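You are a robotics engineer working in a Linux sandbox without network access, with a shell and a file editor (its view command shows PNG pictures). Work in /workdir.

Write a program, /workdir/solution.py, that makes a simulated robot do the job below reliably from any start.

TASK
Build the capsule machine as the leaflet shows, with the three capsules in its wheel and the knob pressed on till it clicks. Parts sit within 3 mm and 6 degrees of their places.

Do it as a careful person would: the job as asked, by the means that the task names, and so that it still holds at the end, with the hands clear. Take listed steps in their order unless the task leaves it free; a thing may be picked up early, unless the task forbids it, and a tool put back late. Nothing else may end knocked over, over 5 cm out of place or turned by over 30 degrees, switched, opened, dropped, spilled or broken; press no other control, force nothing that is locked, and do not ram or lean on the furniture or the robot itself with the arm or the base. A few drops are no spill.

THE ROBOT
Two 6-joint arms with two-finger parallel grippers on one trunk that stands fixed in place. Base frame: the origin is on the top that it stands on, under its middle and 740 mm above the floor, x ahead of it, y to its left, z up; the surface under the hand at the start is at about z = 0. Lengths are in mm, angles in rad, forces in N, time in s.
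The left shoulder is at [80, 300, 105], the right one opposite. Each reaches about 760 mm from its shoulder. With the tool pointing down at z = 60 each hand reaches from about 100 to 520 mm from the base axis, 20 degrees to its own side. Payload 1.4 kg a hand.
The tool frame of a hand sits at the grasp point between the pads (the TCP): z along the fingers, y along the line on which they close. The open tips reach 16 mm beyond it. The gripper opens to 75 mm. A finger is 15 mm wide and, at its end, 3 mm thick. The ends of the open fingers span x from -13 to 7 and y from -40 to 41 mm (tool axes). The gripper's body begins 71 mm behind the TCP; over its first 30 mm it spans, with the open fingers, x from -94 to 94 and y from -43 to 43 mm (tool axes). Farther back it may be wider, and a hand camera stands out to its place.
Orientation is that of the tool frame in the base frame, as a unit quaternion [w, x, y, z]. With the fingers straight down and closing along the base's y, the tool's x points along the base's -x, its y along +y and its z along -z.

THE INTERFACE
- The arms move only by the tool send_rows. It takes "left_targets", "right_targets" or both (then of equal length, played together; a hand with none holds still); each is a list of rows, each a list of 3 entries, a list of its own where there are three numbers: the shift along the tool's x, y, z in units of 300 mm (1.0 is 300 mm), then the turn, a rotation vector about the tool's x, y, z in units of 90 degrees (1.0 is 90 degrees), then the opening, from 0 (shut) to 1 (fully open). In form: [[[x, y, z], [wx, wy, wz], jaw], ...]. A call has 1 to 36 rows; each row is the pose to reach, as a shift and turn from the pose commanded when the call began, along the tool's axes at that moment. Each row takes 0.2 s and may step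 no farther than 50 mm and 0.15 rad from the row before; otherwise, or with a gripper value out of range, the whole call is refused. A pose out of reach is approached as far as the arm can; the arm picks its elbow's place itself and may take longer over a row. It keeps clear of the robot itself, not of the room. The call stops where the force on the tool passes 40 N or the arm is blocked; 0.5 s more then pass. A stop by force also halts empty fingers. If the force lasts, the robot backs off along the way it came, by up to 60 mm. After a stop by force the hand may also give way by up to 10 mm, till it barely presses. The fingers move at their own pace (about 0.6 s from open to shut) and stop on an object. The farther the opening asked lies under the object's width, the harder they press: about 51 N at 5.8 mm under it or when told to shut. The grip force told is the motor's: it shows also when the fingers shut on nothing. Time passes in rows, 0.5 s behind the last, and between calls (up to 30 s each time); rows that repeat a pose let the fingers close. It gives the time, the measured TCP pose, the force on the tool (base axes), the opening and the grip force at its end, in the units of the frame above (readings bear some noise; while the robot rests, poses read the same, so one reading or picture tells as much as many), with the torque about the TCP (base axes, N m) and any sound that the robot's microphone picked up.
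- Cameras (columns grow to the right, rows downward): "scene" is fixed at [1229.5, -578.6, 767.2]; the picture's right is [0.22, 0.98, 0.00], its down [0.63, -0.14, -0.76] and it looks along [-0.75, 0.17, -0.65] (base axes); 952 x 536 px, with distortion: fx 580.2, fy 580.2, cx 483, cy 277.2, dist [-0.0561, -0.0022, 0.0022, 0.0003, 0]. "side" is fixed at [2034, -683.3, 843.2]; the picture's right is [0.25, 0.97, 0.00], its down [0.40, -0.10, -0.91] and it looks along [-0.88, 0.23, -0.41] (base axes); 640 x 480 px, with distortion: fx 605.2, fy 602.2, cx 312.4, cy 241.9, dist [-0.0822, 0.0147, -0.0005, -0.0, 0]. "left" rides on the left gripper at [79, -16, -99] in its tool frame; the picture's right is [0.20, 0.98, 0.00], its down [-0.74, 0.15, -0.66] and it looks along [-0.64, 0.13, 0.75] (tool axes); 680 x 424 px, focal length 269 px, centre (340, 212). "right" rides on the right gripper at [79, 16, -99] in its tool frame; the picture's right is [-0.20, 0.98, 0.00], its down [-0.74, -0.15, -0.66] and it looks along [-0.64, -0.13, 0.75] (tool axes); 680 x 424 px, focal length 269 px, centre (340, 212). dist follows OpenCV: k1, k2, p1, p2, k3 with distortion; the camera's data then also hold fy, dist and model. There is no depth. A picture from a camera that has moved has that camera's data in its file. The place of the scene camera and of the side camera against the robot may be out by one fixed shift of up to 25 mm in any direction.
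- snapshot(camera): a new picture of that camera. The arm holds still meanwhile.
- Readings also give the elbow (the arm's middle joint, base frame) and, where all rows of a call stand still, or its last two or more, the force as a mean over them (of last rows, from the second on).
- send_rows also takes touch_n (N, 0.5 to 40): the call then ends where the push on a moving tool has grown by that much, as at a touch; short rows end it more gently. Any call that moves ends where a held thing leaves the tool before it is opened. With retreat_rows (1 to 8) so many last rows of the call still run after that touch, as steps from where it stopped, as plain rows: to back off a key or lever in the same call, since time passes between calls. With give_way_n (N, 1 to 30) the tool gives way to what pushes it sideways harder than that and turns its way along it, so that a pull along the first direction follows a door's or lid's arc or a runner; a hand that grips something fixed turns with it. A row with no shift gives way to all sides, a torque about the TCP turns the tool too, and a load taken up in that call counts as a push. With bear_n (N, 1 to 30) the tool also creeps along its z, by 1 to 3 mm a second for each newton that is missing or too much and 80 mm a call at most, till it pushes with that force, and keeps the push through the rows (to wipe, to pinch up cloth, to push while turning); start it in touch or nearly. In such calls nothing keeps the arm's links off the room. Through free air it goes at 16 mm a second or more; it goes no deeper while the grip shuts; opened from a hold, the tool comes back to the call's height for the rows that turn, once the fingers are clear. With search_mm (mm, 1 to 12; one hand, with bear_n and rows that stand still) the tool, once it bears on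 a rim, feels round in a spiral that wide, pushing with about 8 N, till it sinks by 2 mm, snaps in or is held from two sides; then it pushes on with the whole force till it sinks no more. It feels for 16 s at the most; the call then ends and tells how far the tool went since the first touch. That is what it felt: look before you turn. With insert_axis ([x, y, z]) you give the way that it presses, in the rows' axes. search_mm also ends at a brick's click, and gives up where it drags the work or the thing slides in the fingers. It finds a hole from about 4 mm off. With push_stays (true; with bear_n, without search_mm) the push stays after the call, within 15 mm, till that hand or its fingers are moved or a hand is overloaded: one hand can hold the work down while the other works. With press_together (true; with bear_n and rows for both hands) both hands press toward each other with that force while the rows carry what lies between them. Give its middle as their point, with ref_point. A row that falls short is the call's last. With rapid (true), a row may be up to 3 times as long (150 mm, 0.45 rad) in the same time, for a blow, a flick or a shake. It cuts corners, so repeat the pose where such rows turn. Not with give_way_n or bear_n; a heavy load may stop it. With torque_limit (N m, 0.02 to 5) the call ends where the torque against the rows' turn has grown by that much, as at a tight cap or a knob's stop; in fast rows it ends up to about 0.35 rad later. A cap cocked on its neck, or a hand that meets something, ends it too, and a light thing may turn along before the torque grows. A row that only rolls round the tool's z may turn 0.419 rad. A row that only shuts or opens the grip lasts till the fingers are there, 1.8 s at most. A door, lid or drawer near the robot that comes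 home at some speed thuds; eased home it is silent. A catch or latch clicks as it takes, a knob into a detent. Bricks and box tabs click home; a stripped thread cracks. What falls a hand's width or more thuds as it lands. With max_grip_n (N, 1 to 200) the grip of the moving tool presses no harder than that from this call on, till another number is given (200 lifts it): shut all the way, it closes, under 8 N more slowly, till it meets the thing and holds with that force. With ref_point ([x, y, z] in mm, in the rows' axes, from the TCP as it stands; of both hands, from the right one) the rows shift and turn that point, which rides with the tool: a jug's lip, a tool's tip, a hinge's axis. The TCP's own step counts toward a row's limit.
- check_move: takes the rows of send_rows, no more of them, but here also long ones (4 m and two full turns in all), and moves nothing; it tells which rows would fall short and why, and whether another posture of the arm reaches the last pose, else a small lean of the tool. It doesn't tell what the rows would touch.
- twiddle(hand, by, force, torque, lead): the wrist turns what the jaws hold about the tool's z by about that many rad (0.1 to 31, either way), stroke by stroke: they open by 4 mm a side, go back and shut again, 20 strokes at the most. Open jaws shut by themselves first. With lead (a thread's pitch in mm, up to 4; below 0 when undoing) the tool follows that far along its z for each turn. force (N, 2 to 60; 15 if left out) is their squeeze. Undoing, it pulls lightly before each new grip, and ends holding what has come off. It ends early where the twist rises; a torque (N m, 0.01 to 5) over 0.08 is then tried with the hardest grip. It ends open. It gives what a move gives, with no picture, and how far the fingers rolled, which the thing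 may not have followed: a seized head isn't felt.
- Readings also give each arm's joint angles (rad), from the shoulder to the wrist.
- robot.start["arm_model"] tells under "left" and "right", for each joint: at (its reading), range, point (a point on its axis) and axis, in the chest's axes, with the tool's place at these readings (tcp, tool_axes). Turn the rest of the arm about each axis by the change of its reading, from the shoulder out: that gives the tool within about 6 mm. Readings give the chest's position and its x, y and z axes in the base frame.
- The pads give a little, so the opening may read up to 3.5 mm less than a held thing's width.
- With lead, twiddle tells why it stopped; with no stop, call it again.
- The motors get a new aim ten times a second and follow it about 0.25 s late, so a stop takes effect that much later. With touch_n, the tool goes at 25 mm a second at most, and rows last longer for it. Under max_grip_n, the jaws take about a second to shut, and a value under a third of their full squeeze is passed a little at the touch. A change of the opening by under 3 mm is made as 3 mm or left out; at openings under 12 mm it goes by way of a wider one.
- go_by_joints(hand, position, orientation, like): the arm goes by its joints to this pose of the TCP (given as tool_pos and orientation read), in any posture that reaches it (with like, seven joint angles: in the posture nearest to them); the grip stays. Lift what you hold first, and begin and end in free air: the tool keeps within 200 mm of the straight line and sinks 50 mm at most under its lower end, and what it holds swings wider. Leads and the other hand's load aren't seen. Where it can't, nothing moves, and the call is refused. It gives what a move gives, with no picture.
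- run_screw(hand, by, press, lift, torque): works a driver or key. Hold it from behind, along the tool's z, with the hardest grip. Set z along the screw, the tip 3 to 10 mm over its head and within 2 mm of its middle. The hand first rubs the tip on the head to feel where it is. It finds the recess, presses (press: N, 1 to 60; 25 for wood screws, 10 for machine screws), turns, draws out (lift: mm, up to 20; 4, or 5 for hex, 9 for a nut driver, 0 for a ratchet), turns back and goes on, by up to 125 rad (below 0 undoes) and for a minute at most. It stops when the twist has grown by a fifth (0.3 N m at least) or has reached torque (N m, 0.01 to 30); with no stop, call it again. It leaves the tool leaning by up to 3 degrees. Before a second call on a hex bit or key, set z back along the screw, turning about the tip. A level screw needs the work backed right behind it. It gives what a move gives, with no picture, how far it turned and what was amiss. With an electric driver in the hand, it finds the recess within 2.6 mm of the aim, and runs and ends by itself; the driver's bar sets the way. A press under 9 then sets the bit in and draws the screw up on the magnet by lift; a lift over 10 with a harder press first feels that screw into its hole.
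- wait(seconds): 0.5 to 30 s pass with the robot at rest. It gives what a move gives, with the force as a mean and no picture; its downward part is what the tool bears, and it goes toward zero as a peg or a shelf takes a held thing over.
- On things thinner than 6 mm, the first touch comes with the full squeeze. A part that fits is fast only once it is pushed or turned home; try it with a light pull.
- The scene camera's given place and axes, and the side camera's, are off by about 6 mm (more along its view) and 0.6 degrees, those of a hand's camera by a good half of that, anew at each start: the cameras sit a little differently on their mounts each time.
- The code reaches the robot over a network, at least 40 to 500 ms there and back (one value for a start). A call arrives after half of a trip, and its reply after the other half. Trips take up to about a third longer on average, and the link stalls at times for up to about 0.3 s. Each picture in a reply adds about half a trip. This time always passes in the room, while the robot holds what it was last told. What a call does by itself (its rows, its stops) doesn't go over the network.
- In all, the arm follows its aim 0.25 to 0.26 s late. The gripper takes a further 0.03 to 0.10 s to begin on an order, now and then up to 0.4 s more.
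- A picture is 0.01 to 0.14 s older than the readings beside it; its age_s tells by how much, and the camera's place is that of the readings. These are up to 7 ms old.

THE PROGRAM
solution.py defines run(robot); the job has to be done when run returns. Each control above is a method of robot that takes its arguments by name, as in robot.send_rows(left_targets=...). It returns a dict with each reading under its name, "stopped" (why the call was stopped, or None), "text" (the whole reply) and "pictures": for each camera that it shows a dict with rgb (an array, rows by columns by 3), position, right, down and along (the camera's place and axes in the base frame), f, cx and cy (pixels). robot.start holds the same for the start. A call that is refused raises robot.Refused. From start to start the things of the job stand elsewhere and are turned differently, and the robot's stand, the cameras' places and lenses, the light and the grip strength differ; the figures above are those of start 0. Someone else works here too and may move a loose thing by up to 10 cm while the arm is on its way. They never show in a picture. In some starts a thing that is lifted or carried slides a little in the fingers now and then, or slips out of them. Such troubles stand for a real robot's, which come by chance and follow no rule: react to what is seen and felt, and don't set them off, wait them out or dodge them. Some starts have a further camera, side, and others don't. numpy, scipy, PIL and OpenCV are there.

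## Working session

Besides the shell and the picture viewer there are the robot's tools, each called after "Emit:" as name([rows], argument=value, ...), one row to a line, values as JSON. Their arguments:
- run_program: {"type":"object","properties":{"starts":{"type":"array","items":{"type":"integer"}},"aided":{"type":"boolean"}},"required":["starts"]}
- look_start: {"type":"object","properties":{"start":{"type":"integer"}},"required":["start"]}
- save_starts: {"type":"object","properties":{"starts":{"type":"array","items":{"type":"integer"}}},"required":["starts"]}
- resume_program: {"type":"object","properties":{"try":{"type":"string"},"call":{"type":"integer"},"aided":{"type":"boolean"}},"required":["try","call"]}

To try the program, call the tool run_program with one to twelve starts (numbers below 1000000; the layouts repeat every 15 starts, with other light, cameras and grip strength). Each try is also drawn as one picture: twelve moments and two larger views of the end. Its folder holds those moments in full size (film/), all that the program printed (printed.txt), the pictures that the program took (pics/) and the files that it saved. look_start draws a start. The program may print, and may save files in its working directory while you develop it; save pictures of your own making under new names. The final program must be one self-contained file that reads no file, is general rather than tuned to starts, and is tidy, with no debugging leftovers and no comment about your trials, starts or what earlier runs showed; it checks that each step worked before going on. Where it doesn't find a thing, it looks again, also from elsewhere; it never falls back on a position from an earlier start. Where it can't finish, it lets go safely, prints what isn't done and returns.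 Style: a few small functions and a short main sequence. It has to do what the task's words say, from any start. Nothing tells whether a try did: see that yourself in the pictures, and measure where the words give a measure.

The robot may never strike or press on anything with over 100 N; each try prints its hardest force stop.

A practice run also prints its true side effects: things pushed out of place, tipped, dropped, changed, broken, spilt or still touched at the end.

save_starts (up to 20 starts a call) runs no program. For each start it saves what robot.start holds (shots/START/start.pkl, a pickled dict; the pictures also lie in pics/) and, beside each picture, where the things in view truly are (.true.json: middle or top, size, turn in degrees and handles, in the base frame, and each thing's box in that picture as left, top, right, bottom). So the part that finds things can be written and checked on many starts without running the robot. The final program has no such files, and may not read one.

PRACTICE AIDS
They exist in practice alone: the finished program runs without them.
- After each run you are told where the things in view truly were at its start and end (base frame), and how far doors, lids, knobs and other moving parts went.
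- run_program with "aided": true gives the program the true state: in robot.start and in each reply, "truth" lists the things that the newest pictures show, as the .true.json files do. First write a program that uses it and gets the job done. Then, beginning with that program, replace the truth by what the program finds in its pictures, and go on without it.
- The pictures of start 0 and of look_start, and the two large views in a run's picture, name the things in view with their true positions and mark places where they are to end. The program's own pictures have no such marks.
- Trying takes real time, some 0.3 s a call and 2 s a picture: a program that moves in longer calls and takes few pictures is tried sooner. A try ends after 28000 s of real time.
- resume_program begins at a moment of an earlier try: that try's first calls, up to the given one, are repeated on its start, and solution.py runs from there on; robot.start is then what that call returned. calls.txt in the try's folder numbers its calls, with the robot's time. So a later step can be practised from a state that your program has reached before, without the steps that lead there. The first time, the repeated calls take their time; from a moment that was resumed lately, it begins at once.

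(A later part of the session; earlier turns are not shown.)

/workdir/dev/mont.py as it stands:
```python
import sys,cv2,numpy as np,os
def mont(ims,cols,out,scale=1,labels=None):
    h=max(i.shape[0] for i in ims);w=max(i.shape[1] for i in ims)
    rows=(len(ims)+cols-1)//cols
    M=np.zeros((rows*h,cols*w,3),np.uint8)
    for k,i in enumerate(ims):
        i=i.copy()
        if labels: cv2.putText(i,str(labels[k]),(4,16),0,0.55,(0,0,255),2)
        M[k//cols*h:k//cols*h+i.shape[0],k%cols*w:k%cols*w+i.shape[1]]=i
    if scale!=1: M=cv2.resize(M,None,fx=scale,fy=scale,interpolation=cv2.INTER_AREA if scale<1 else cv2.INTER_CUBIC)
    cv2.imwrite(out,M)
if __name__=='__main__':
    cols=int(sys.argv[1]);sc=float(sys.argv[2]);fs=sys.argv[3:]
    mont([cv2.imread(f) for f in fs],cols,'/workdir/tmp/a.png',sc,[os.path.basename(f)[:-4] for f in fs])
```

```bash
cd /workdir; cat dev/src/i_motion.py; cat dev/harness.py; cat dev/pm.py; cat dev/lib.py
```

```text
# ---------------------------------------------------------------- moving and looking

def between(A, B):
    """Poses along the straight line from A to B."""
    step = twist(inv(A) @ B)
    count = 2 + int(norm(step[:3]) / 3 + norm(step[3:]) / 0.03)
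    return A @ untwist(np.outer(np.linspace(0, 1, count), step))


def reachable(path, margin):
    """The first stretch of a path, as far as the joints keep within their ranges."""
    return path[np.cumprod(slack(path) > margin) > 0]


def paced(commands, step):
    """Rows along a path of joint angles, at most `step` mm apart and slower at both ends."""
    moves = norm(np.diff(chain(commands)[:, 6, :3, 3], axis=0), axis=1)
    effort = np.r_[0, np.cumsum(np.maximum(moves / step, np.abs(np.diff(commands, axis=0)).sum(1) / 0.13) + 1e-9)]
    count = int(effort[-1]) + 1
    speeds = np.r_[0.5, np.ones(count), 0.6, 0.3, 0.1] if count > 5 else np.ones(count)
    marks = np.cumsum(speeds) / speeds.sum() * effort[-1]
    return np.stack([np.interp(marks, effort, column) for column in commands.T], 1)


class Rig:
    """Drives the soft arms to where they truly should be, and takes the pictures."""

    def __init__(self, robot):
        self.robot, self.scene, self.clicks = robot, Scene(robot.start), 0
        for arm in self.scene.arms.values():
            self.anchor(arm)

    def call(self, tool, **arguments):
        try:
            reply = getattr(self.robot, tool)(**arguments)
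        except self.robot.Refused as refusal:
            raise Trouble(f'{tool} was refused: {refusal}') from refusal
        for arm in self.scene.arms.values():
            arm.read(reply)
        self.clicks += len(re.findall('heard:.*(?:snap|click)', reply['text']))
        return reply

    def anchor(self, arm):
        """Command the pose that the arm is in, so that rows have a known origin."""
        q, s = arm.q + arm.sag, arm.side
        T = arm.home @ chain(q)[6]
        arm.command, arm.way = q, np.zeros(6)
        with contextlib.suppress(Trouble):
            self.call('go_by_joints', hand=arm.hand, position=T[:3, 3].tolist(),
                      orientation=np.roll(Rotation.from_matrix(T[:3, :3]).as_quat(), 1).tolist(),
                      like=[float(a) for a in (s * q[0], q[1], 0, q[2], q[3], s * q[4] + np.pi / 2, s * q[5])])

    def play(self, arm, commands, step=30, **options):
        """Run through commanded joint angles."""
        commands = paced(np.vstack([arm.command, commands]), step)
        for part in np.array_split(commands, 1 + len(commands) // 25):
            moves = twist(inv(chain(arm.command)[6]) @ chain(part)[:, 6]) / np.repeat([300, np.pi / 2], 3)
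            rows = [[move[:3].tolist(), move[3:].tolist(), arm.jaw / 75] for move in moves]
            reply = self.call('send_rows', **{arm.hand + '_targets': rows}, **options)
            arm.command = part[-1]
            if arm.held and ('left the tool' in reply['text'] or arm.opening < 0.4 * PINCHES[arm.held.kind].width):
                arm.held.lose()
                arm.held = None
                self.anchor(arm)
                raise Trouble(f'the {arm.hand} hand has lost its load')
            if reply['stopped'] or 'out of reach' in reply['text']:
                self.anchor(arm)
            if reply['stopped']:
                raise Trouble(f'the {arm.hand} arm was stopped: {reply["stopped"]}')

    def follow(self, arm, path, step=30, free=True, push=0):
        """Bring the joints along a path, through free air or in touch with something."""
        if slack(path).min() < min(slack(arm.q), 0) - 0.02:
            raise Trouble(f'out of reach for the {arm.hand} arm')
        start = arm.q
        self.play(arm, arm.commands(path, push), step)
        short = norm(twist(inv(arm.tool.world) @ arm.links(path[-1])[6]) / spread(22, 7))
        if free and (short > 1 or short > 0.15 and norm(arm.force) > 16):
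            self.anchor(arm)
            raise Trouble(f'the {arm.hand} arm is held up')
        if free:
            arm.learn(start, path[-1])

    def lift_clear(self, arm):
        """Bring the hand and its load out from between other things, straight up if the arm can."""
        skip = [self.scene.other(arm)]
        heights = np.arange(0, 140, 5)
        column = reachable(arm.solve(up(heights) @ arm.tool.world), min(0.03, slack(arm.q) - 0.005))
        if len(column):
            gap = clearance(self.scene, arm, column, skip=skip, load=arm.held)
            if gap[0] < (12 if arm.held else 4) and gap.max() > gap[0] + 2:
                self.rise(arm, heights[(gap > min(13, gap.max() - 1)).argmax()] + 5)
        if (0 if arm.held else -15) < clearance(self.scene, arm, arm.q, skip=skip, load=arm.held) < 8:
            self.follow(arm, way_out(self.scene, arm), 10, free=False)

    def travel(self, arm, q, insist=True):
        """Go to a posture by a clear way; the other arm makes room if it must."""
        arm.claims = []
        if np.abs(q - arm.q).max() > 0.02:
            self.lift_clear(arm)
            try:
                path = route(self.scene, arm, q)
            except Trouble:
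                if not insist:
                    raise
                self.park(self.scene.other(arm))
                path = route(self.scene, arm, q)
            self.follow(arm, path, 36)

    def approach(self, arm, T, height):
        """Go to a pose in the clear above T, at least this high if possible, and keep the space down to T free."""
        scene, other = self.scene, self.scene.other(arm)
        column = reachable(arm.solve(up(np.arange(0, height + 80, 4)) @ T), 0.01)
        if len(column) < 2:
            raise Trouble(f'out of reach for the {arm.hand} arm')
        gap = clearance(scene, arm, column, skip=[other], load=arm.held)
        clear = (gap > min(13, gap.max() - 2)) & (np.arange(len(column)) >= min(height / 4, len(column) - 1))
        ends = column[[0, clear.argmax() if clear.any() else -1]]
        other.claims = []
        if (clearance(scene, arm, ends, load=arm.held) < np.minimum(
                clearance(scene, arm, ends, skip=[other], load=arm.held), 12)).any():
            self.park(other)
        self.travel(arm, ends[1])
        arm.claims = list(ends)

    def glide(self, arm, T, step=12, free=True):
        self.follow(arm, arm.solve(between(arm.tool.world, T)), step, free)

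    def settle(self, arm, T, tolerance=0.6):
        for _ in range(5):
            off = twist(inv(arm.tool.world) @ T)
            if norm(off * [1, 1, 1, 50, 50, 50]) < tolerance:
                break
            self.glide(arm, T)

    def rise(self, arm, height):
        """Go straight up, as far as the arm can."""
        path = reachable(arm.solve(between(arm.tool.world, up(height) @ arm.tool.world)), min(0.03, slack(arm.q) - 0.005))
        if len(path) > 1:
            self.follow(arm, path, 10, free=False)

    def jaws(self, arm, opening, **options):
        """Work the fingers while the joints are at ease."""
        if arm.way.any():
            arm.way, arm.extra = np.zeros((2, 6))
            self.play(arm, arm.q + arm.sag)
        arm.jaw = opening
        self.play(arm, arm.command, **options)

    def look(self, camera, skip=()):
        """A new view, pinned down by the things in it."""
        scene = self.scene
        view = scene.new_view(camera, self.robot.snapshot(camera=camera)['pictures'][camera])
        if camera in scene.arms and not scene.arms[camera].held:
            scene.fit_fingers(view, scene.arms[camera])
        scene.settle_view(view, skip)
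        return view

    def sees(self, camera, *bodies):
        """Fit things in a new view; tell whether the last of them shows."""
        view = self.look(camera, bodies)
        return [self.scene.fit(view, body) for body in bodies][-1]

    def aim(self, arm, target, distance, rise, heading=None):
        """Bring an arm's camera to bear on a point; give its name, or the fixed camera's if it cannot be done."""
        self.lift_clear(arm)
        try:
            path = route(self.scene, arm, viewpoint(self.scene, arm, target, distance, rise * DEG, heading))
        except Trouble:
            return 'scene'
        arm.claims = []
        self.follow(arm, path, 36)
        return arm.hand

    def park(self, arm):
        self.travel(arm, PARK[arm.hand], insist=False)


# ======== dev harness
import pickle,time,os,sys,io,traceback,resource
np.set_printoptions(precision=2,suppress=True,linewidth=200)
_IDS={id(s):k for k,s in list(SHAPES.items())+list(enumerate(FINGERS))}
class _P(pickle.Pickler):
    def persistent_id(self,o):
        if isinstance(o,Shape): return ('shape',_IDS[id(o)])
        if isinstance(o,View): return ('view',0)
        if isinstance(o,type) and o.__name__ in ('Scene','Belief','Frame','Body','Arm','Seat','Plan','Pinch'): return ('cls',o.__name__)
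class _U(pickle.Unpickler):
    def persistent_load(self,p):
        return (SHAPES[p[1]] if isinstance(p[1],str) else FINGERS[p[1]]) if p[0]=='shape' else globals()[p[1]] if p[0]=='cls' else None
def _dump(name,sc,**k):
    with open(name,'wb') as f: _P(f).dump(dict(scene=sc,frames=[v.frame for v in sc.views],rng=RANDOM.bit_generator.state,**k))
def _load(name):
    d=_U(open(name,'rb')).load();sc=d['scene'];sc.spare+=d['frames'];sc.views=[];[b.__dict__.setdefault('free',np.array([1]*3+[b.kind!='capsule']*2+[b.kind not in('capsule','knob')])) for b in sc.bodies];sc.foreseen=[];[(b.__dict__.setdefault('fetches',0),b.__dict__.setdefault('fallen',False),b.__dict__.setdefault('tried',[]),b.__dict__.setdefault('lost_at',None)) for b in sc.bodies];sc.__dict__.setdefault('levels',{c:[] for c in sc.cameras});RANDOM.bit_generator.state=d['rng'];return d
_S=dict(n=0,clock=0,calls=0,t0=time.process_time())
def log(*a): print('[%3d c%3d t%4.0f cpu%3.0f]'%(_S['n'],_S['calls'],_S['clock'],time.process_time()-_S['t0']),*a,file=open('log.txt','a'))
def _name(sc,b): return b.kind+(str(sc.all(b.kind).index(b)) if COUNTS.get(b.kind,1)>1 else '')
def _v(t): return ' '.join('%.1f'%x for x in np.r_[t[:3],t[3:]/DEG])
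def _wrap(owner,name):
    def deco(f):
        old=owner[name] if isinstance(owner,dict) else getattr(owner,name)
        def new(*a,**k): return f(old,*a,**k)
        if isinstance(owner,dict): owner[name]=new
        else: setattr(owner,name,new)
    return deco
_NAME={'machine housing':'housing','capsule ramp':'ramp','catch cup':'cup','deck plate':'deck','dosing wheel':'wheel','prize capsule':'capsule','grooved post':'post','window pane':'pane'}
def _true(p):
    tr=_S.pop('truth',None)
    if not tr or p.seat.frame is not p.rig.scene.housing: return ''
    P=[(_NAME.get(t['name'],t['name']),about(Z,t.get('yaw',0)*DEG,[*t['centre'][:2],t['foot_top_z'][0]])) for t in (tr['things'] if isinstance(tr,dict) else tr) if 'centre' in t]
    for n,T in P:
        if n=='housing': _S['H']=T@pose((0,30,0))
    c=[twist(inv(p.goal)@inv(_S['H'])@T) for n,T in P if n==p.body.kind and 'H' in _S]
    if not c: return ''
    e=min(c,key=lambda e:norm(e[:3]));per=PERIOD.get(p.body.kind,360) or 360
    return 'TRUE %.1f %.1f %.1f yaw %.1f'%(*e[:3],(e[5]/DEG+per/2)%per-per/2)
def _install():
    @_wrap(Rig,'call')
    def _(old,rig,tool,**k):
        r=old(rig,tool,**k);_S['clock']=r['clock'];_S['calls']+=1;_S['reply']=r
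        extra=[l for l in r['text'].split('\n') if not l.startswith(('left_','right_','chest ','clock','right joints allow','left joints allow','stops so far'))]
        if extra: log('   said',extra)
        if r.get('truth'): _S['truth']=r['truth']
        return r
    @_wrap(Scene,'new_view')
    def _(old,sc,cam,pic):
        _S['n']+=1;_S['calls']+=_S['n']>1
        ok,png=cv2.imencode('.png',pic['rgb'])
        _dump('v%03d.pkl'%_S['n'],sc,camera=cam,picture={**pic,'rgb':png})
        log('view',cam);v=old(sc,cam,pic);v.n=_S['n'];return v
    @_wrap(Scene,'fit')
    def _(old,sc,view,body,*a,**k):
        before=body.seen_from(view.frame);r=old(sc,view,body,*a,**k);m=_S['m']
        log('   fit v%d'%view.n,_name(sc,body),r,'q%.2f n%d s%.1f |'%(m.quality,m.count,getattr(m,'surprise',0)),_v(twist(inv(before)@body.seen_from(view.frame))));return r
    @_wrap(Match,'__init__')
    def _(old,m,*a,**k): old(m,*a,**k);_S['m']=m
    @_wrap(Scene,'fit_fingers')
    def _(old,sc,view,arm):
        b=arm.fingers[0].seen_from(arm.eye);old(sc,view,arm);m=_S['m'];log('   fingers q%.2f n%d |'%(m.quality,m.count),_v(twist(inv(b)@arm.fingers[0].seen_from(arm.eye))))
    @_wrap(Scene,'find')
    def _(old,sc,body,views):
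        r=old(sc,body,views);log('find',_name(sc,body),r,_v(twist(body.world)) if r else '');return r
    @_wrap(Rig,'follow')
    def _(old,rig,arm,path,*a,**k):
        t=old(rig,arm,path,*a,**k);A,B=arm.links(path[-1])[6],arm.tool.world
        log('   move',arm.hand[0],'%.0f'%norm(arm.links(path[0])[6][:3,3]-A[:3,3]),'to',A[:3,3].round(),'miss',(B-A)[:3,3].round(1),((arm.q-path[-1])/DEG).round(1),'F',np.round(_S['reply'][arm.hand+'_ft_force']),'open',arm.opening);return t
    @_wrap(Rig,'play')
    def _(old,rig,arm,commands,*a,**k):
        q0,c0=arm.q,arm.command
        try: return old(rig,arm,commands,*a,**k)
        finally: _S['last']='F%s dq%s'%(arm.force.round(),((arm.q-np.atleast_2d(commands)[-1])/DEG).round(1));open('plays.txt','a').write(' '.join('%.3f'%x for x in np.r_[_S['calls'],arm.side,bool(arm.held),np.r_[q0,c0,arm.q,arm.command]/DEG])+'\n')
    @_wrap(Trouble,'__init__')
    def _(old,t,*a): old(t,*a);log('TROUBLE',*a,*([_S.get('last')] if 'held up' in a[0] else []))
    @_wrap(globals(),'plan_next')
    def _(old,sc,bodies,seats):
        p=old(sc,bodies,seats);log('PLAN',_name(sc,p.body),p.arm.hand,'merit %.0f'%p.merit,'tilt %.0f'%(np.arccos(-p.grip[2,2])/DEG),'grip',p.grip[:3,3].round(),'to',getattr(p.seat.frame,'kind','table'),_v(twist(p.goal)));return p
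    @_wrap(globals(),'advance')
    def _(old,rig):
        _dump('c%03d.pkl'%_S['calls'],rig.scene,S={k:_S[k] for k in('n','calls','clock')});log('ADVANCE',empty_seats(rig.scene)[0].kind);return old(rig)
    @_wrap(globals(),'plan_rake')
    def _(old,sc,arm,w,c):
        p=old(sc,arm,w,c);R=lambda T:norm(T[:2,3]-[60,-300]);log('RAKEPLAN',_name(sc,c),'r %.0f'%R(c.world),p and 'merit %.0f tilt %.0f z %.0f from %s to %s r %.0f'%(p.merit,np.arccos(-p.grip[2,2])/DEG,p.grip[2,3],p.goal[0][:2,3].round(),p.goal[-1][:2,3].round(),R(p.goal[-1]@inv(p.goal[0])@c.world)));return p
    for nm in ('plan_scoop','plan_slide'):
        @_wrap(globals(),nm)
        def _(old,sc,arm,pane,*a,nm=nm):
            p=old(sc,arm,pane,*a);M=lambda T:(inv(sc.rack.world)@T@up(41.5))[:3,3].round();log('PLAN',nm,arm.hand,'merit %.0f'%p.merit,'tilt %.0f'%(np.arccos(abs(p.grip[2,2]))/DEG),'from',M(pane.world),'to',p.goal is not None and M(p.goal));return p
    @_wrap(globals(),'grasp')
    def _(old,rig,arm,body,grip):
        a=twist(inv(grip)@arm.tool.seen_from(body));old(rig,arm,body,grip);log('GRASP off',_v(a),'->',_v(twist(inv(grip)@inv(body.local))),'open',arm.opening,_S['reply'][arm.hand+'_finger_force'])
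    for nm in ('watch','sink','release','press'):
        @_wrap(Placing,nm)
        def _(old,p,*a,nm=nm):
            try: return old(p,*a)
            finally: log(' '+nm.upper(),p.body.kind,_v(p.offset()),'| m%.0f'%p.mouth,_true(p) if nm!='sink' else '')
    @_wrap(Rig,'look')
    def _(old,rig,*a,**k):
        R=rig.robot
        class W:
            def snapshot(s,**kk):
                r=R.snapshot(**kk)
                if r.get('truth'): _S['truth']=r['truth']
                return r
        rig.robot=W()
        try: return old(rig,*a,**k)
        finally: rig.robot=R
    'Fake' in globals() or exec(open('/workdir/dev/hooks.py').read(),globals())
_run=run
def run(robot):
    _install()
    try: globals().get('dev_run',_run)(robot)
    except Exception: log(traceback.format_exc())
    log('END rss',resource.getrusage(resource.RUSAGE_SELF).ru_maxrss//1024)
def _resume(robot,name):
    d=_load('/workdir/runs/%s.pkl'%name);_S.update(d.get('S',{}));rig=Rig.__new__(Rig);rig.robot,rig.scene,rig.clicks=robot,d['scene'],0;_S['reply']=robot.start
    for b in rig.scene.bodies:
        if b.kind in SHAPES: b.shape=SHAPES[b.kind]
    for a in rig.scene.arms.values(): a.__dict__.setdefault('extra',np.zeros(6))
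    steps=rig.scene.steps=leaflet_steps(rig.scene.housing)
    for b in rig.scene.bodies:
        if b.seat: b.seat=min([s for st in steps for s in st if s.kind==b.kind],key=lambda s:norm(s.place[:2,3]-b.seat.place[:2,3]))
    return rig
import cv2,glob,sys,numpy as np
run,cols,sc=sys.argv[1],int(sys.argv[2]),float(sys.argv[3]);I=[]
for n in sys.argv[4:]:
    f=glob.glob('/workdir/runs/%s/pics/%03d_*.png'%(run,int(n)))[0];im=cv2.resize(cv2.imread(f),(int(680*sc),int(424*sc)),interpolation=cv2.INTER_AREA);cv2.putText(im,n,(4,18),0,.6,(0,0,255),2);I.append(im)
I+=[I[0]*0]*(-len(I)%cols)
cv2.imwrite('/workdir/tmp/a.png',np.vstack([np.hstack(I[i:i+cols]) for i in range(0,len(I),cols)]))
import glob,os,pickle,json,sys,time
os.environ.setdefault('OPENBLAS_NUM_THREADS','1')
for _f in sorted(glob.glob('/workdir/dev/src/*.py')): exec(compile(open(_f).read(),_f,'exec'))
sys.path.insert(0,'/workdir/dev')
from mont import mont
np.set_printoptions(precision=2,suppress=True,linewidth=170)
NAME={'machine housing':'housing','capsule ramp':'ramp','catch cup':'cup','deck plate':'deck','dosing wheel':'wheel','prize capsule':'capsule','grooved post':'post','window pane':'pane'}
def truthparts(tr):
    P=[]
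    for t in tr:
        n=NAME.get(t['name'],t['name']);T=about(Z,t['yaw']*DEG,[*t['centre'][:2],t['foot_top_z'][0]])
        if n=='housing': T=T@pose((0,30,0))
        P.append([n,T])
    return P
def overlay(rgb,view,scene,sc=2,only=None):
    im=cv2.resize((255*(rgb[...,::-1]/255.)**.8).astype(np.uint8),None,fx=sc,fy=sc,interpolation=cv2.INTER_CUBIC)
    for i,b in enumerate(scene):
        if only is not None and i not in only: continue
        try: p,_,_=view.outline([b],scene[:i]+scene[i+1:],1500)
        except ValueError: continue
        for x,y in (view.project(p)+.5)*sc-.5: cv2.circle(im,(int(round(x)),int(round(y))),1 if sc>=2 else 0,(255,0,255) if b[0].colour not in('purple','red') else (0,255,0),-1)
    return im
def load(s):
    st=pickle.load(open(f'/workdir/shots/{s}/start.pkl','rb'))
    tr=truthparts(json.load(open(f'/workdir/shots/{s}/pics/000_scene.true.json'))['things'])
    return st,tr
def errs(sc,tr):
    B=[b for b in sc.known() if b.kind in('housing','deck','wheel')]
    A=np.array([b.world[:2,3] for b in B]);Tt=np.array([[T for n,T in tr if n==b.kind][0][:2,3] for b in B])
    a,b=A-A.mean(0),Tt-Tt.mean(0);ang=np.arctan2((a[:,0]*b[:,1]-a[:,1]*b[:,0]).sum(),(a*b).sum())
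    G=pose([*Tt.mean(0),0])@about(Z,ang)@pose([*-A.mean(0),0]);o={}
    for b in sc.known():
        c=[twist(inv(T)@G@b.world) for n,T in tr if n==b.kind]
        if c:
            e=min(c,key=lambda e:norm(e[:2]));p=PERIOD.get(b.kind,360)
            o[b]=(norm(e[:2]),(e[5]/DEG+p/2)%p-p/2 if p else 0)
    return o,G
def truescene(s):
    st,tr=load(s);sc=Scene(st);v=sc.new_view('scene',st['pictures']['scene'])
    used=[]
    for n,T in tr:
        b=[b for b in sc.all(n) if not b.known][0];b.rest(T,.3,.3)
    for k in('deck','wheel','housing','ramp','cup')*2: sc.fit(v,sc.all(k)[0])
    return st,tr,sc,v
def fullscene(s):
    st,tr=load(s);sc=Scene(st);v=sc.new_view('scene',st['pictures']['scene'])
    for n,T in tr:
        if n!='pane': b=[b for b in sc.all(n) if not b.known][0];b.rest(T,.3,.3)
    P=[T for n,T in tr if n=='pane'];R=P[0].copy();R[:3,3]=np.mean([T[:3,3] for T in P],0)*[1,1,0];sc.rack.rest(R,.3,.3)
    for k in('deck','wheel','housing','ramp','cup')*2: sc.fit(v,sc.all(k)[0])
    for k in('lid','leaflet','knob'): sc.find(sc.all(k)[0],[v])
    if not sc.all('knob')[0].found: sc.all('knob')[0].rest(pose((330,60,0)),1,1)
    return st,tr,sc,v
LAYOUTS=[0,1,2,33,4,5,6,7,8,9,10,11,12,13,14]
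exec(open('/workdir/dev/harness.py').read())
def loadview(run,n,fingers=True):
    d=_load(glob.glob('/workdir/runs/%s/v%03d.pkl'%(run,n))[0]);p=d['picture'];p['rgb']=cv2.imdecode(p['rgb'],-1)
    return d['scene'],d['camera'],p

def runtruth(run):
    return load(run.split('start')[1])[1]
def replay(run,upto=None):
    """Scene after the survey, with its views rebuilt."""
    sc=_load('/workdir/runs/%s/survey.pkl'%run)['scene']
    frames=sc.spare[-len(glob.glob('/workdir/runs/%s/v*.pkl'%run)):];sc.spare=sc.spare[:-len(frames)];rgbs=[]
    for n,fr in enumerate(frames,1):
        s0,cam,p=loadview(run,n);v=s0.new_view(cam,p)
        if cam!='scene': s0.fit_fingers(v,s0.arms[cam])
        v.frame=fr;v.n=n;v.rgb=p['rgb'];sc.views.append(v)
    return sc
def known(sc,v): return [(b.shape,b.seen_from(v.frame)) for b in sc.known()]
def rebuilt(run,n,back=7):
    """State just before view n+1, with the last views rebuilt."""
    d=_load('/workdir/runs/%s/v%03d.pkl'%(run,n+1));sc=d['scene'];fr=d['frames'][-back:];sc.spare=sc.spare[:-len(d['frames'])]
    for k,f in enumerate(fr):
        m=n-len(fr)+1+k;s0,cam,p=loadview(run,m);v=s0.new_view(cam,p)
        if cam!='scene' and not s0.arms[cam].held: s0.fit_fingers(v,s0.arms[cam])
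        v.frame,v.n,v.rgb=f,m,p['rgb'];sc.views.append(v)
    return sc
```

View /workdir/runs/062_start257/film.png

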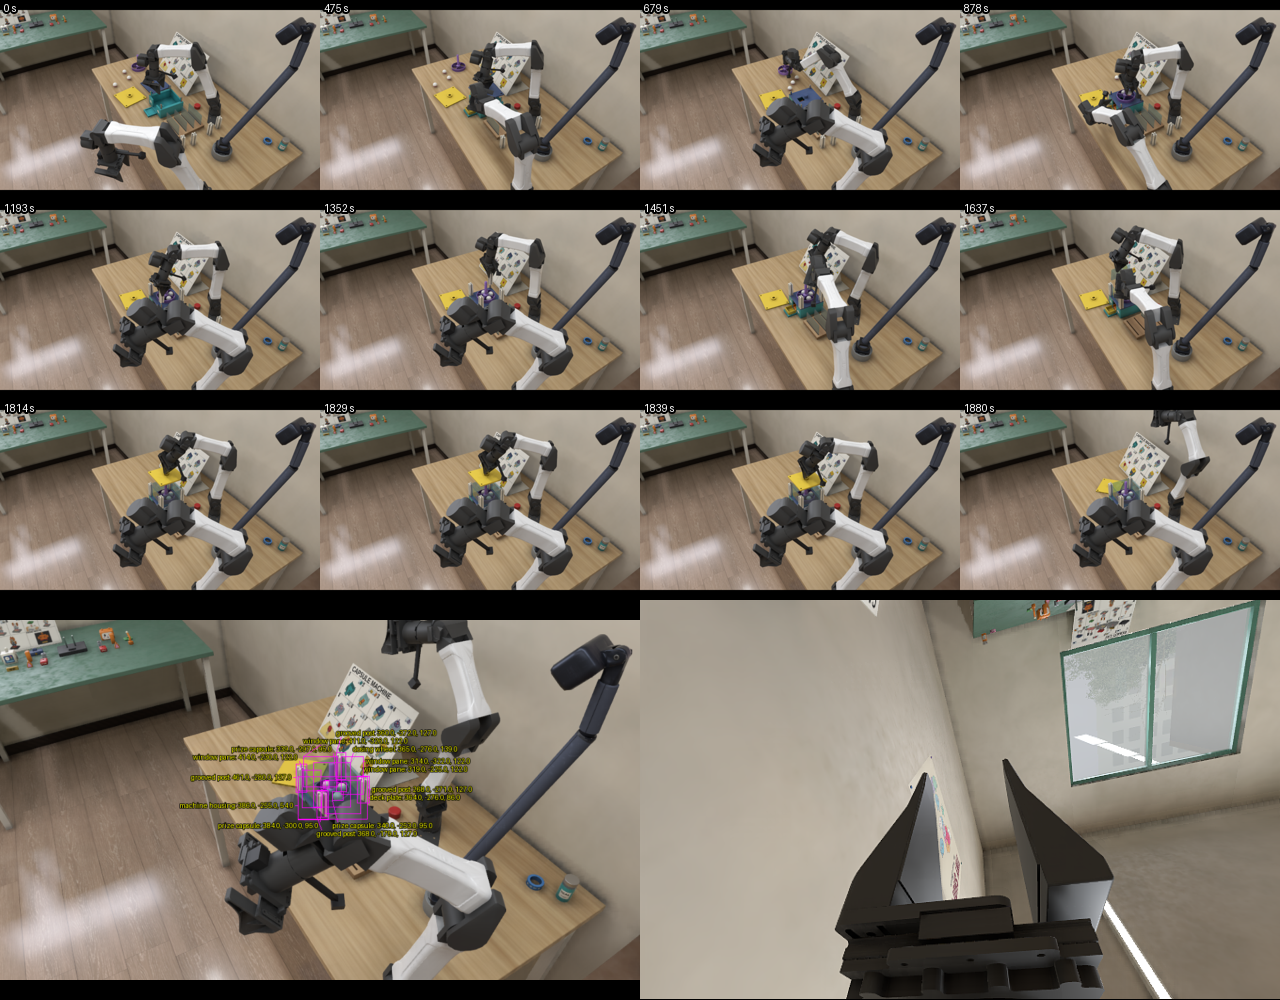

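```bash
cd /workdir; ls runs/062_start257/pics | grep png | grep "^12[4-8]" | tr '\n' ' '; python dev/pm.py 062_start257 2 1 1247 1250 1251 1258; cp tmp/a.png tmp/b.png; ls runs/062_start259/pics | grep png | sort -n | tail -75 | tr '\n' ' '; cat dev/src/e_vision.py
```

```text
1249_right.png 1250_left.png 1255_right.png 1256_scene.png 1263_right.png 1269_right.png 126_right.png 1273_right.png 1276_right.png 1285_right.png 1288_scene.png 1289_right.png 930_right.png 931_left.png 936_right.png 937_scene.png 945_right.png 947_right.png 949_right.png 953_right.png 957_right.png 960_scene.png 964_scene.png 965_right.png 966_left.png 969_right.png 970_left.png 973_right.png 974_left.png 992_right.png 993_left.png 998_right.png 999_scene.png 1007_right.png 1009_right.png 1011_right.png 1014_right.png 1020_right.png 1023_scene.png 1027_scene.png 1028_right.png 1029_left.png 1033_right.png 1034_left.png 1048_right.png 1049_left.png 1054_right.png 1055_left.png 1057_right.png 1060_right.png 1063_right.png 1072_scene.png 1073_scene.png 1076_right.png 1078_right.png 1080_right.png 1082_right.png 1084_right.png 1087_right.png 1090_scene.png 1093_left.png 1095_left.png 1098_left.png 1103_right.png 1106_right.png 1108_right.png 1111_scene.png 1114_right.png 1117_right.png 1122_left.png 1127_right.png 1132_left.png 1139_scene.png 1140_scene.png 1143_right.png 1146_right.png 1152_scene.png 1153_scene.png 1156_right.png 1159_right.png 1165_scene.png 1166_scene.png 1169_right.png 1172_right.png 1178_scene.png 1179_scene.png 1182_right.png 

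# ---------------------------------------------------------------- pictures

WOOD = np.array([0.14, -0.27])
HUES = dict(teal=(186, 28, 0.25), blue=(118, 26, 0.1), purple=(56, 26, 0.2), yellow=(-81, 13, 0.5),
            orange=(-56, 15, 0.41), red=(-5, 24, 0.42), pink=(10, 28, 0.17))
PALE = dict(ivory=(0.21, 1.1), snow=(0.1, 1.16))


def soft_step(value):
    return np.clip(value + 0.5, 0, 1)


def likeness(tone, colour):
    """How much tones (log red/green, log blue/green, brightness) look like a colour, from 0 to 1."""
    a, b, bright = np.moveaxis(tone, -1, 0)
    strength = np.hypot(a, b)
    if colour in PALE:
        most, least = PALE[colour]
        return soft_step((most - strength) / (0.35 * most)) * soft_step((bright - least) / 0.2)
    if colour == 'white':
        return np.maximum(likeness(tone, 'snow'), likeness(tone, 'pink') * soft_step((bright - 0.75) / 0.2))
    if colour == 'dark':
        return soft_step((0.62 - bright) / 0.15)
    if colour == 'glass':
        green = soft_step((0.1 - np.abs(a + 0.02)) / 0.04) * soft_step((0.09 - np.abs(b + 0.18)) / 0.04)
        return np.maximum(green, 0.55 * soft_step((0.88 - bright) / 0.1))
    hue, width, least = HUES[colour]
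    off = np.abs((np.arctan2(b, a) / DEG - hue + 180) % 360 - 180)
    return soft_step((width - off) / 8) * soft_step((strength - least) / (0.3 * least))


def grooved_metal(tone):
    """Where a picture is paler or much darker than its surroundings, as on the posts' faces and in their grooves."""
    tone = tone.copy()
    tone[..., 2] /= cv2.medianBlur(np.clip(100 * tone[..., 2], 60, 255).astype(np.uint8), 51) / 100
    return cv2.dilate(np.maximum(likeness(tone, 'ivory'), likeness(tone, 'dark')), np.ones((3, 3)))


def sample(image, pixels):
    flat = pixels.reshape(-1, 2).astype(np.float32)
    padded = np.pad(flat, ((0, -len(flat) % 1000 or 1000), (0, 0))).reshape(-1, 1000, 2)
    values = cv2.remap(image, padded, None, cv2.INTER_LINEAR, borderMode=cv2.BORDER_REPLICATE)
    return values.reshape(-1, *image.shape[2:])[:len(flat)].reshape(pixels.shape[:-1] + image.shape[2:])


def camera_pose(picture):
    axes = np.array([picture['right'], picture['down'], picture['along']]).T
    return pose(picture['position'], Rotation.from_matrix(axes).as_rotvec())


class View:
    """A picture, the frame it was taken from, and the parts of the robot that stood in it."""

    def __init__(self, camera, picture, frame, arms):
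        self.camera, self.frame, self.dist = camera, frame, picture.get('dist')
        self.focal = np.array([picture['f'], picture.get('fy', picture['f'])])
        self.centre = np.array([picture['cx'], picture['cy']]) - 0.5
        self.size = np.array(picture['rgb'].shape[1::-1])
        rgb = picture['rgb'].astype(np.float32)
        log = np.log(cv2.GaussianBlur(rgb, (0, 0), 0.8) + 8)
        self.tone = np.dstack([log[..., 0] - log[..., 1], log[..., 2] - log[..., 1], np.exp(log.mean(2)) - 8])
        self.overexposed = rgb[..., 0] > 251
        self.tone[self.overexposed, 0] += 0.1
        mix = np.array([[1 / 3, 1 / 3, 1 / 3], [1.2, -1.2, 0], [0, -1.2, 1.2]], np.float32)
        self.contrast = cv2.transform(cv2.GaussianBlur(rgb, (0, 0), 0.6), mix)
        self.grain = float(np.median(norm(self.contrast[::5, 1:] - self.contrast[::5, :-1], axis=2)))
        self.hands, self.balls = [], []
        for arm in arms:
            self.hands += [(f.shape, f.seen_from(frame)) for f in arm.fingers]
            self.hands.append((SHAPES['palm'], arm.tool.seen_from(frame)))
            centres, radii = arm.outline()
            centres = carry(inv(frame.world), centres)
            own = norm(arm.eye.seen_from(frame)[:3, 3]) < 10
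            count = LINKS + (0 if own else len(PALM_BALLS))
            self.balls.append(np.c_[centres, radii + 2][:count])
        self.balls = np.vstack(self.balls)

    def covered(self, things):
        """A mask of what these things and the robot cover in the picture."""
        hulls = [carry(T, s.corners) for shape, T in things + self.hands for s in shape.blocks]
        hulls += [ball[:3] + lathe([(ball[3], 0)], sides=12) for ball in self.balls]
        mask = np.zeros(self.size[::-1], np.uint8)
        for points in hulls:
            if points[:, 2].min() > 5:
                pixels = np.clip(np.rint(self.project(points)), -3000, 3000).astype(np.int32)
                cv2.fillConvexPoly(mask, cv2.convexHull(pixels), 1)
        return cv2.dilate(mask, np.ones((3, 3), np.uint8))

    def balance(self, things, levels):
        """Take out the colour cast and the exposure, going by the bare table in this and earlier pictures."""
        top = carry(inv(self.frame.world), table_grid(12))
        pixels = self.project(top[self.shows(top)])
        wood = sample(self.tone, pixels)[sample(self.covered(things), pixels) == 0]
        if len(wood) > 500:
            guesses = wood[::len(wood) // 100, :2]
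            support = (cdist(guesses, wood[:, :2]) < 0.05).sum(1) * np.exp(-8 * norm(guesses - WOOD, axis=1) ** 2)
            usual = np.median(levels, 0)[:2] if len(levels) > 2 else guesses[support.argmax()]
            wood = wood[norm(wood[:, :2] - usual, axis=1) < 0.11]
        if len(wood) > 500:
            levels.append(np.median(wood, 0))
        level = np.median(levels or [np.r_[WOOD, 135]], 0)
        self.tone -= np.r_[level[:2] - WOOD, 0].astype(np.float32)
        self.tone[..., 2] /= levels[-1][2] if len(wood) > 500 else level[2]
        red, blue, _ = self.tone[self.overexposed].T
        self.tone[self.overexposed, 0] = np.maximum(red, np.clip(-blue / 2, 0, WOOD[0]))

    def project(self, points):
        p = points[..., :2] / np.maximum(points[..., 2:], 1e-3)
        if self.dist is not None:
            k1, k2, p1, p2, k3 = self.dist
            r2 = np.minimum((p * p).sum(-1, keepdims=True), 1.5)
            p = p * (1 + r2 * (k1 + r2 * (k2 + r2 * k3)) + 2 * p @ [[p2], [p1]]) + r2 * [p2, p1]
        return p * self.focal + self.centre

    def shows(self, points):
        pixels = self.project(points)
        return (points[..., 2] > 20) & ((pixels > 3) & (pixels < self.size - 4)).all(-1)

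    def cast(self, rays, scene):
        """Depth, normal and colour of the first opaque thing along each ray."""
        along = rays @ self.balls[:, :3].T
        inside = self.balls[:, 3] ** 2 - (self.balls[:, :3] ** 2).sum(1) + along ** 2
        depth = np.where((inside > 0) & (along > 0), along - np.sqrt(np.abs(inside)), np.inf).min(1)
        normal, colour = np.zeros_like(rays), np.full(len(rays), None)
        for shape, T in scene:
            origin, local = -T[:3, 3] @ T[:3, :3], rays @ T[:3, :3]
            if shape.colour == 'glass' or not len(rays_near(origin, local, shape.bounds)):
                continue
            for solid in shape.solids:
                k = rays_near(origin, local, solid)
                if len(k):
                    t, n = solid.cast(origin, local[k])
                    first = t < depth[k]
                    depth[k[first]], normal[k[first]] = t[first], n[first] @ T[:3, :3].T
                    colour[k[first]] = solid.colour
        return depth, normal, colour

    def outline(self, targets, others, count=500):
        """Visible edge points of the targets, with their normals in the picture and the colours on both sides."""
        rows = []
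        for shape, T in targets:
            e = shape.edges
            pitch = max(norm(T[:3, 3]), 100) / self.focal[0] * (2.5 if shape.radius > 30 else 1.6)
            e = e[np.arange(len(e)) * 0.618034 % 1 < e[:, 12] / pitch]
            points, turned = carry(T, e[:, :3]), e[:, 3:12].reshape(-1, 3, 3) @ T[:3, :3].T
            facing = np.einsum('nij,nj->ni', turned, unit(points))
            crease = ((e[:, 6:9] * e[:, 9:12]).sum(1) < 0.87) & (shape.colour != 'glass')
            keep = self.shows(points) & (np.abs(facing[:, 0]) < 0.96) & (crease | (facing[:, 1] * facing[:, 2] < 0))
            inward = np.sign(np.cross(turned[:, 0], points) @ carry(T, shape.bounds.middle[None])[0])
            rows.append(np.c_[points, turned[:, 0] * np.where(inward < 0, 1, -1)[:, None],
                              np.full(len(e), shape.colour == 'glass')][keep])
        rows = np.vstack(rows)
        rows = rows[np.arange(len(rows)) * 0.414214 % 1 < count / max(len(rows), 1)]
        points, glass = rows[:, :3], rows[:, 6] > 0
        normals = unit(self.project(points + 0.1 * rows[:, 3:6]) - self.project(points))[:, ::-1] * [1, -1]
        aside = np.c_[normals, np.zeros(len(points))] * 1.2 / self.focal[0] * points[:, 2:]
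        hits = self.cast(unit(np.vstack([points, points - aside, points + aside])), targets + others)
        depth, normal, colour = (np.reshape(h, (3, len(points)) + h.shape[1:]) for h in hits)
        beyond = np.minimum(depth, 1e5) - norm(points, axis=1)
        touch = 8 * points[:, 2] / self.focal[0] + 1
        real = (colour[1] != colour[2]) | ((normal[1] * normal[2]).sum(1) < 0.85) | (np.ptp(beyond[1:], axis=0) > 2 * touch)
        keep = (beyond[0] > -0.4) & (beyond[1:].min(0) > -touch) & (glass | real & (beyond[1:].min(0) < touch))
        upward = self.frame.world[2, :3]
        colour[(normal @ upward > 0.9) & (unit(points) @ upward > -0.5)] = 'glare'
        return points[keep], normals[keep], np.where(glass, [['glass'], [None]], colour[1:]).T[keep]

    def edge_profiles(self, points, normals, colours, reach, mercy):
        """Along each normal, in half pixels: the strength and the exact place of the edges there."""
        t = np.arange(-2 * reach - 4, 2 * reach + 5, dtype=np.float32) / 2
        line = self.project(points)[:, None] + normals[:, None] * t[:, None]
        rows = [sample(self.contrast, line + k * normals[:, None, ::-1] * [1, -1]) for k in (-1.2, 0, 1.2)]
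        across = norm(np.gradient(sum(rows) / 3, axis=1), axis=2) * 2
        sideways = norm(rows[2] - rows[0], axis=2) / 2.4
        strength = np.maximum(across - self.grain, 0) / (across + 4 + self.grain)
        strength *= across ** 2 / (across ** 2 + 2 * sideways ** 2 + 0.1)
        tone = sample(self.tone, line)
        for colour in set(colours.ravel()) & {*HUES, 'dark', 'snow'}:
            k = np.nonzero((colours == colour).any(1))[0]
            like = likeness(tone[k], colour)
            for side, shift in enumerate((3, -3)):
                beside = np.roll(like, shift, 1)
                strength[k] *= np.select([colours[k, side, None] == name for name in (colour, 'glare')],
                                         [mercy + (1 - mercy) * beside, 1], 1 - 0.7 * beside)
        shaded = (colours == 'shade') @ [1, -1]
        rising = (np.roll(tone[..., 2], -2, 1) - np.roll(tone[..., 2], 2, 1)) * shaded[:, None]
        strength *= np.where(shaded[:, None], np.clip(rising / 0.08, 0.05, 1), 1)
        k = np.nonzero(colours[:, 0] == 'glass')[0]
        tinge = np.abs(tone[k, :, 0] + 0.1) + 0.4 * np.abs(tone[k, :, 1] + 0.08)
        strength[k] = np.sqrt(strength[k]) * np.clip((np.roll(tinge, -3, 1) - np.roll(tinge, 3, 1)) / 0.06, 0.05, 1)
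        before, after = np.roll(across, 1, 1), np.roll(across, -1, 1)
        strength *= (across >= before) & (across > after) & (np.abs(t) <= reach)
        place = t + np.clip(0.25 * (before - after) / np.minimum(before - 2 * across + after, -1e-6), -0.25, 0.25)
        return strength.astype(np.float32), place.astype(np.float32)


def rays_near(origin, rays, solid):
    to = solid.middle - origin
    return np.nonzero(to @ to - (rays @ to) ** 2 < solid.half @ solid.half + 0.1)[0]


class Match:
    """Fits a rigid group of shapes to the edges of a view, from a pose and its covariance."""
    STRAY = 0.1

    def __init__(self, view, group, others, T, doubt):
        self.view, self.group, self.others, self.start = view, group, others, T
        self.mercy = 0.3 if norm(T[:3, 3]) < 300 else 0.1
        values, vectors = np.linalg.eigh(doubt * 1.5 + np.diag(spread(0.1, 0.05) ** 2))
        self.root = vectors * np.sqrt(np.abs(values))
        self.guess, self.quality, self.count, self.score = np.zeros(6), 0, 0, -np.inf
        for wide in (True, False):
            if not self.linearise(wide):
                return
            self.search() if wide else self.settle()

    @property
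    def doubtful(self):
        return self.count >= 20 and (self.quality < 0.62 or self.surprise > 4.5)

    def linearise(self, wide):
        view = self.view
        self.pose = T = self.start @ untwist(self.root @ self.guess)
        points, normals, colours = view.outline([(s, T @ L) for s, L in self.group], self.others, 350 if wide else 700)
        self.count = len(points)
        if self.count < 12:
            return False
        pixels = view.project(points)
        slope = np.stack([((view.project(points + 0.01 * a) - pixels) * normals).sum(1) * 100 for a in T[:3, :3].T], 1)
        self.slopes = np.c_[slope, np.cross(carry(inv(T), points), slope)]
        self.J = self.slopes @ self.root
        self.blur = np.quantile(norm(self.J, axis=1), 0.8)
        self.reach = int(np.clip(2.5 * self.blur + 3, 4, 60)) if wide else 5
        self.strength, self.place = view.edge_profiles(points, normals, colours, self.reach, self.mercy)
        self.weight = min(1, 60 / self.count)
        return True

    def attraction(self, guesses, width):
        """For each guess and edge point: how well an edge agrees, and how far off it lies."""
        kernel = np.exp(-0.5 * (np.arange(-int(6 * width), int(6 * width) + 1) / 2 / width) ** 2)[None]
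        shift = (guesses - self.guess) @ self.J.T
        cell = np.clip(np.rint(2 * shift).astype(int) + 2 * self.reach + 4, 0, 4 * self.reach + 8)
        mass, moment = (cv2.filter2D(m, -1, kernel, borderType=cv2.BORDER_CONSTANT)[np.arange(self.count), cell]
                        for m in (self.strength, self.strength * self.place))
        mass = np.maximum(mass, 1e-4)
        return mass, moment / mass - shift

    def scores(self, guesses, width):
        mass = np.minimum(self.attraction(guesses, width)[0], 1)
        return self.weight * np.log1p(mass / self.STRAY).sum(1) - 0.5 * (guesses ** 2).sum(1)

    def improve(self, guesses, width):
        mass, off = self.attraction(guesses, width)
        weights = mass / (mass + 3 * self.STRAY) * self.weight / (0.6 * width) ** 2
        normal = (self.J.T * weights[:, None]) @ self.J + np.eye(6)
        return guesses + np.linalg.solve(normal, ((weights * off) @ self.J - guesses)[..., None])[..., 0]

    def search(self):
        width = np.clip(0.25 * self.blur, 1.2, 6)
        guesses = RANDOM.normal(size=(int(np.clip(150 * self.blur, 100, 1500)), 6))
        guesses[0] = 0
        guesses = guesses[np.argsort(-self.scores(guesses, width))[:int(np.clip(6 * self.blur, 6, 40))]]
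        for w in np.geomspace(width, 1, 8):
            guesses = self.improve(guesses, w)
        self.guess = guesses[self.scores(guesses, 1).argmax()]

    def settle(self):
        guess = self.guess[None]
        for width in (1.5, 1.2, 1, 0.8, 0.7, 0.7):
            guess = self.improve(guess, width)
        (mass,), (off,) = self.attraction(guess, 0.7)
        weights = mass / (mass + 3 * self.STRAY) * self.weight / 0.5 ** 2
        self.pose = self.start @ untwist(self.root @ guess[0])
        self.information = (self.slopes.T * weights) @ self.slopes
        self.pull = self.slopes.T @ (weights * off)
        self.quality = np.mean(mass / (mass + self.STRAY))
        self.surprise = norm(guess)
        self.score = self.quality - 0.004 * self.surprise ** 2Traceback (most recent call last):
  File "/workdir/dev/pm.py", line 4, in <module>
    f=glob.glob('/workdir/runs/%s/pics/%03d_*.png'%(run,int(n)))[0];im=cv2.resize(cv2.imread(f),(int(680*sc),int(424*sc)),interpolation=cv2.INTER_AREA);cv2.putText(im,n,(4,18),0,.6,(0,0,255),2);I.append(im)
      ~~~~~~~~~~~~~~~~~~~~~~~~~~~~~~~~~~~~~~~~~~~~~~~~~~~~~~~~~~^^^
IndexError: list index out of range
```

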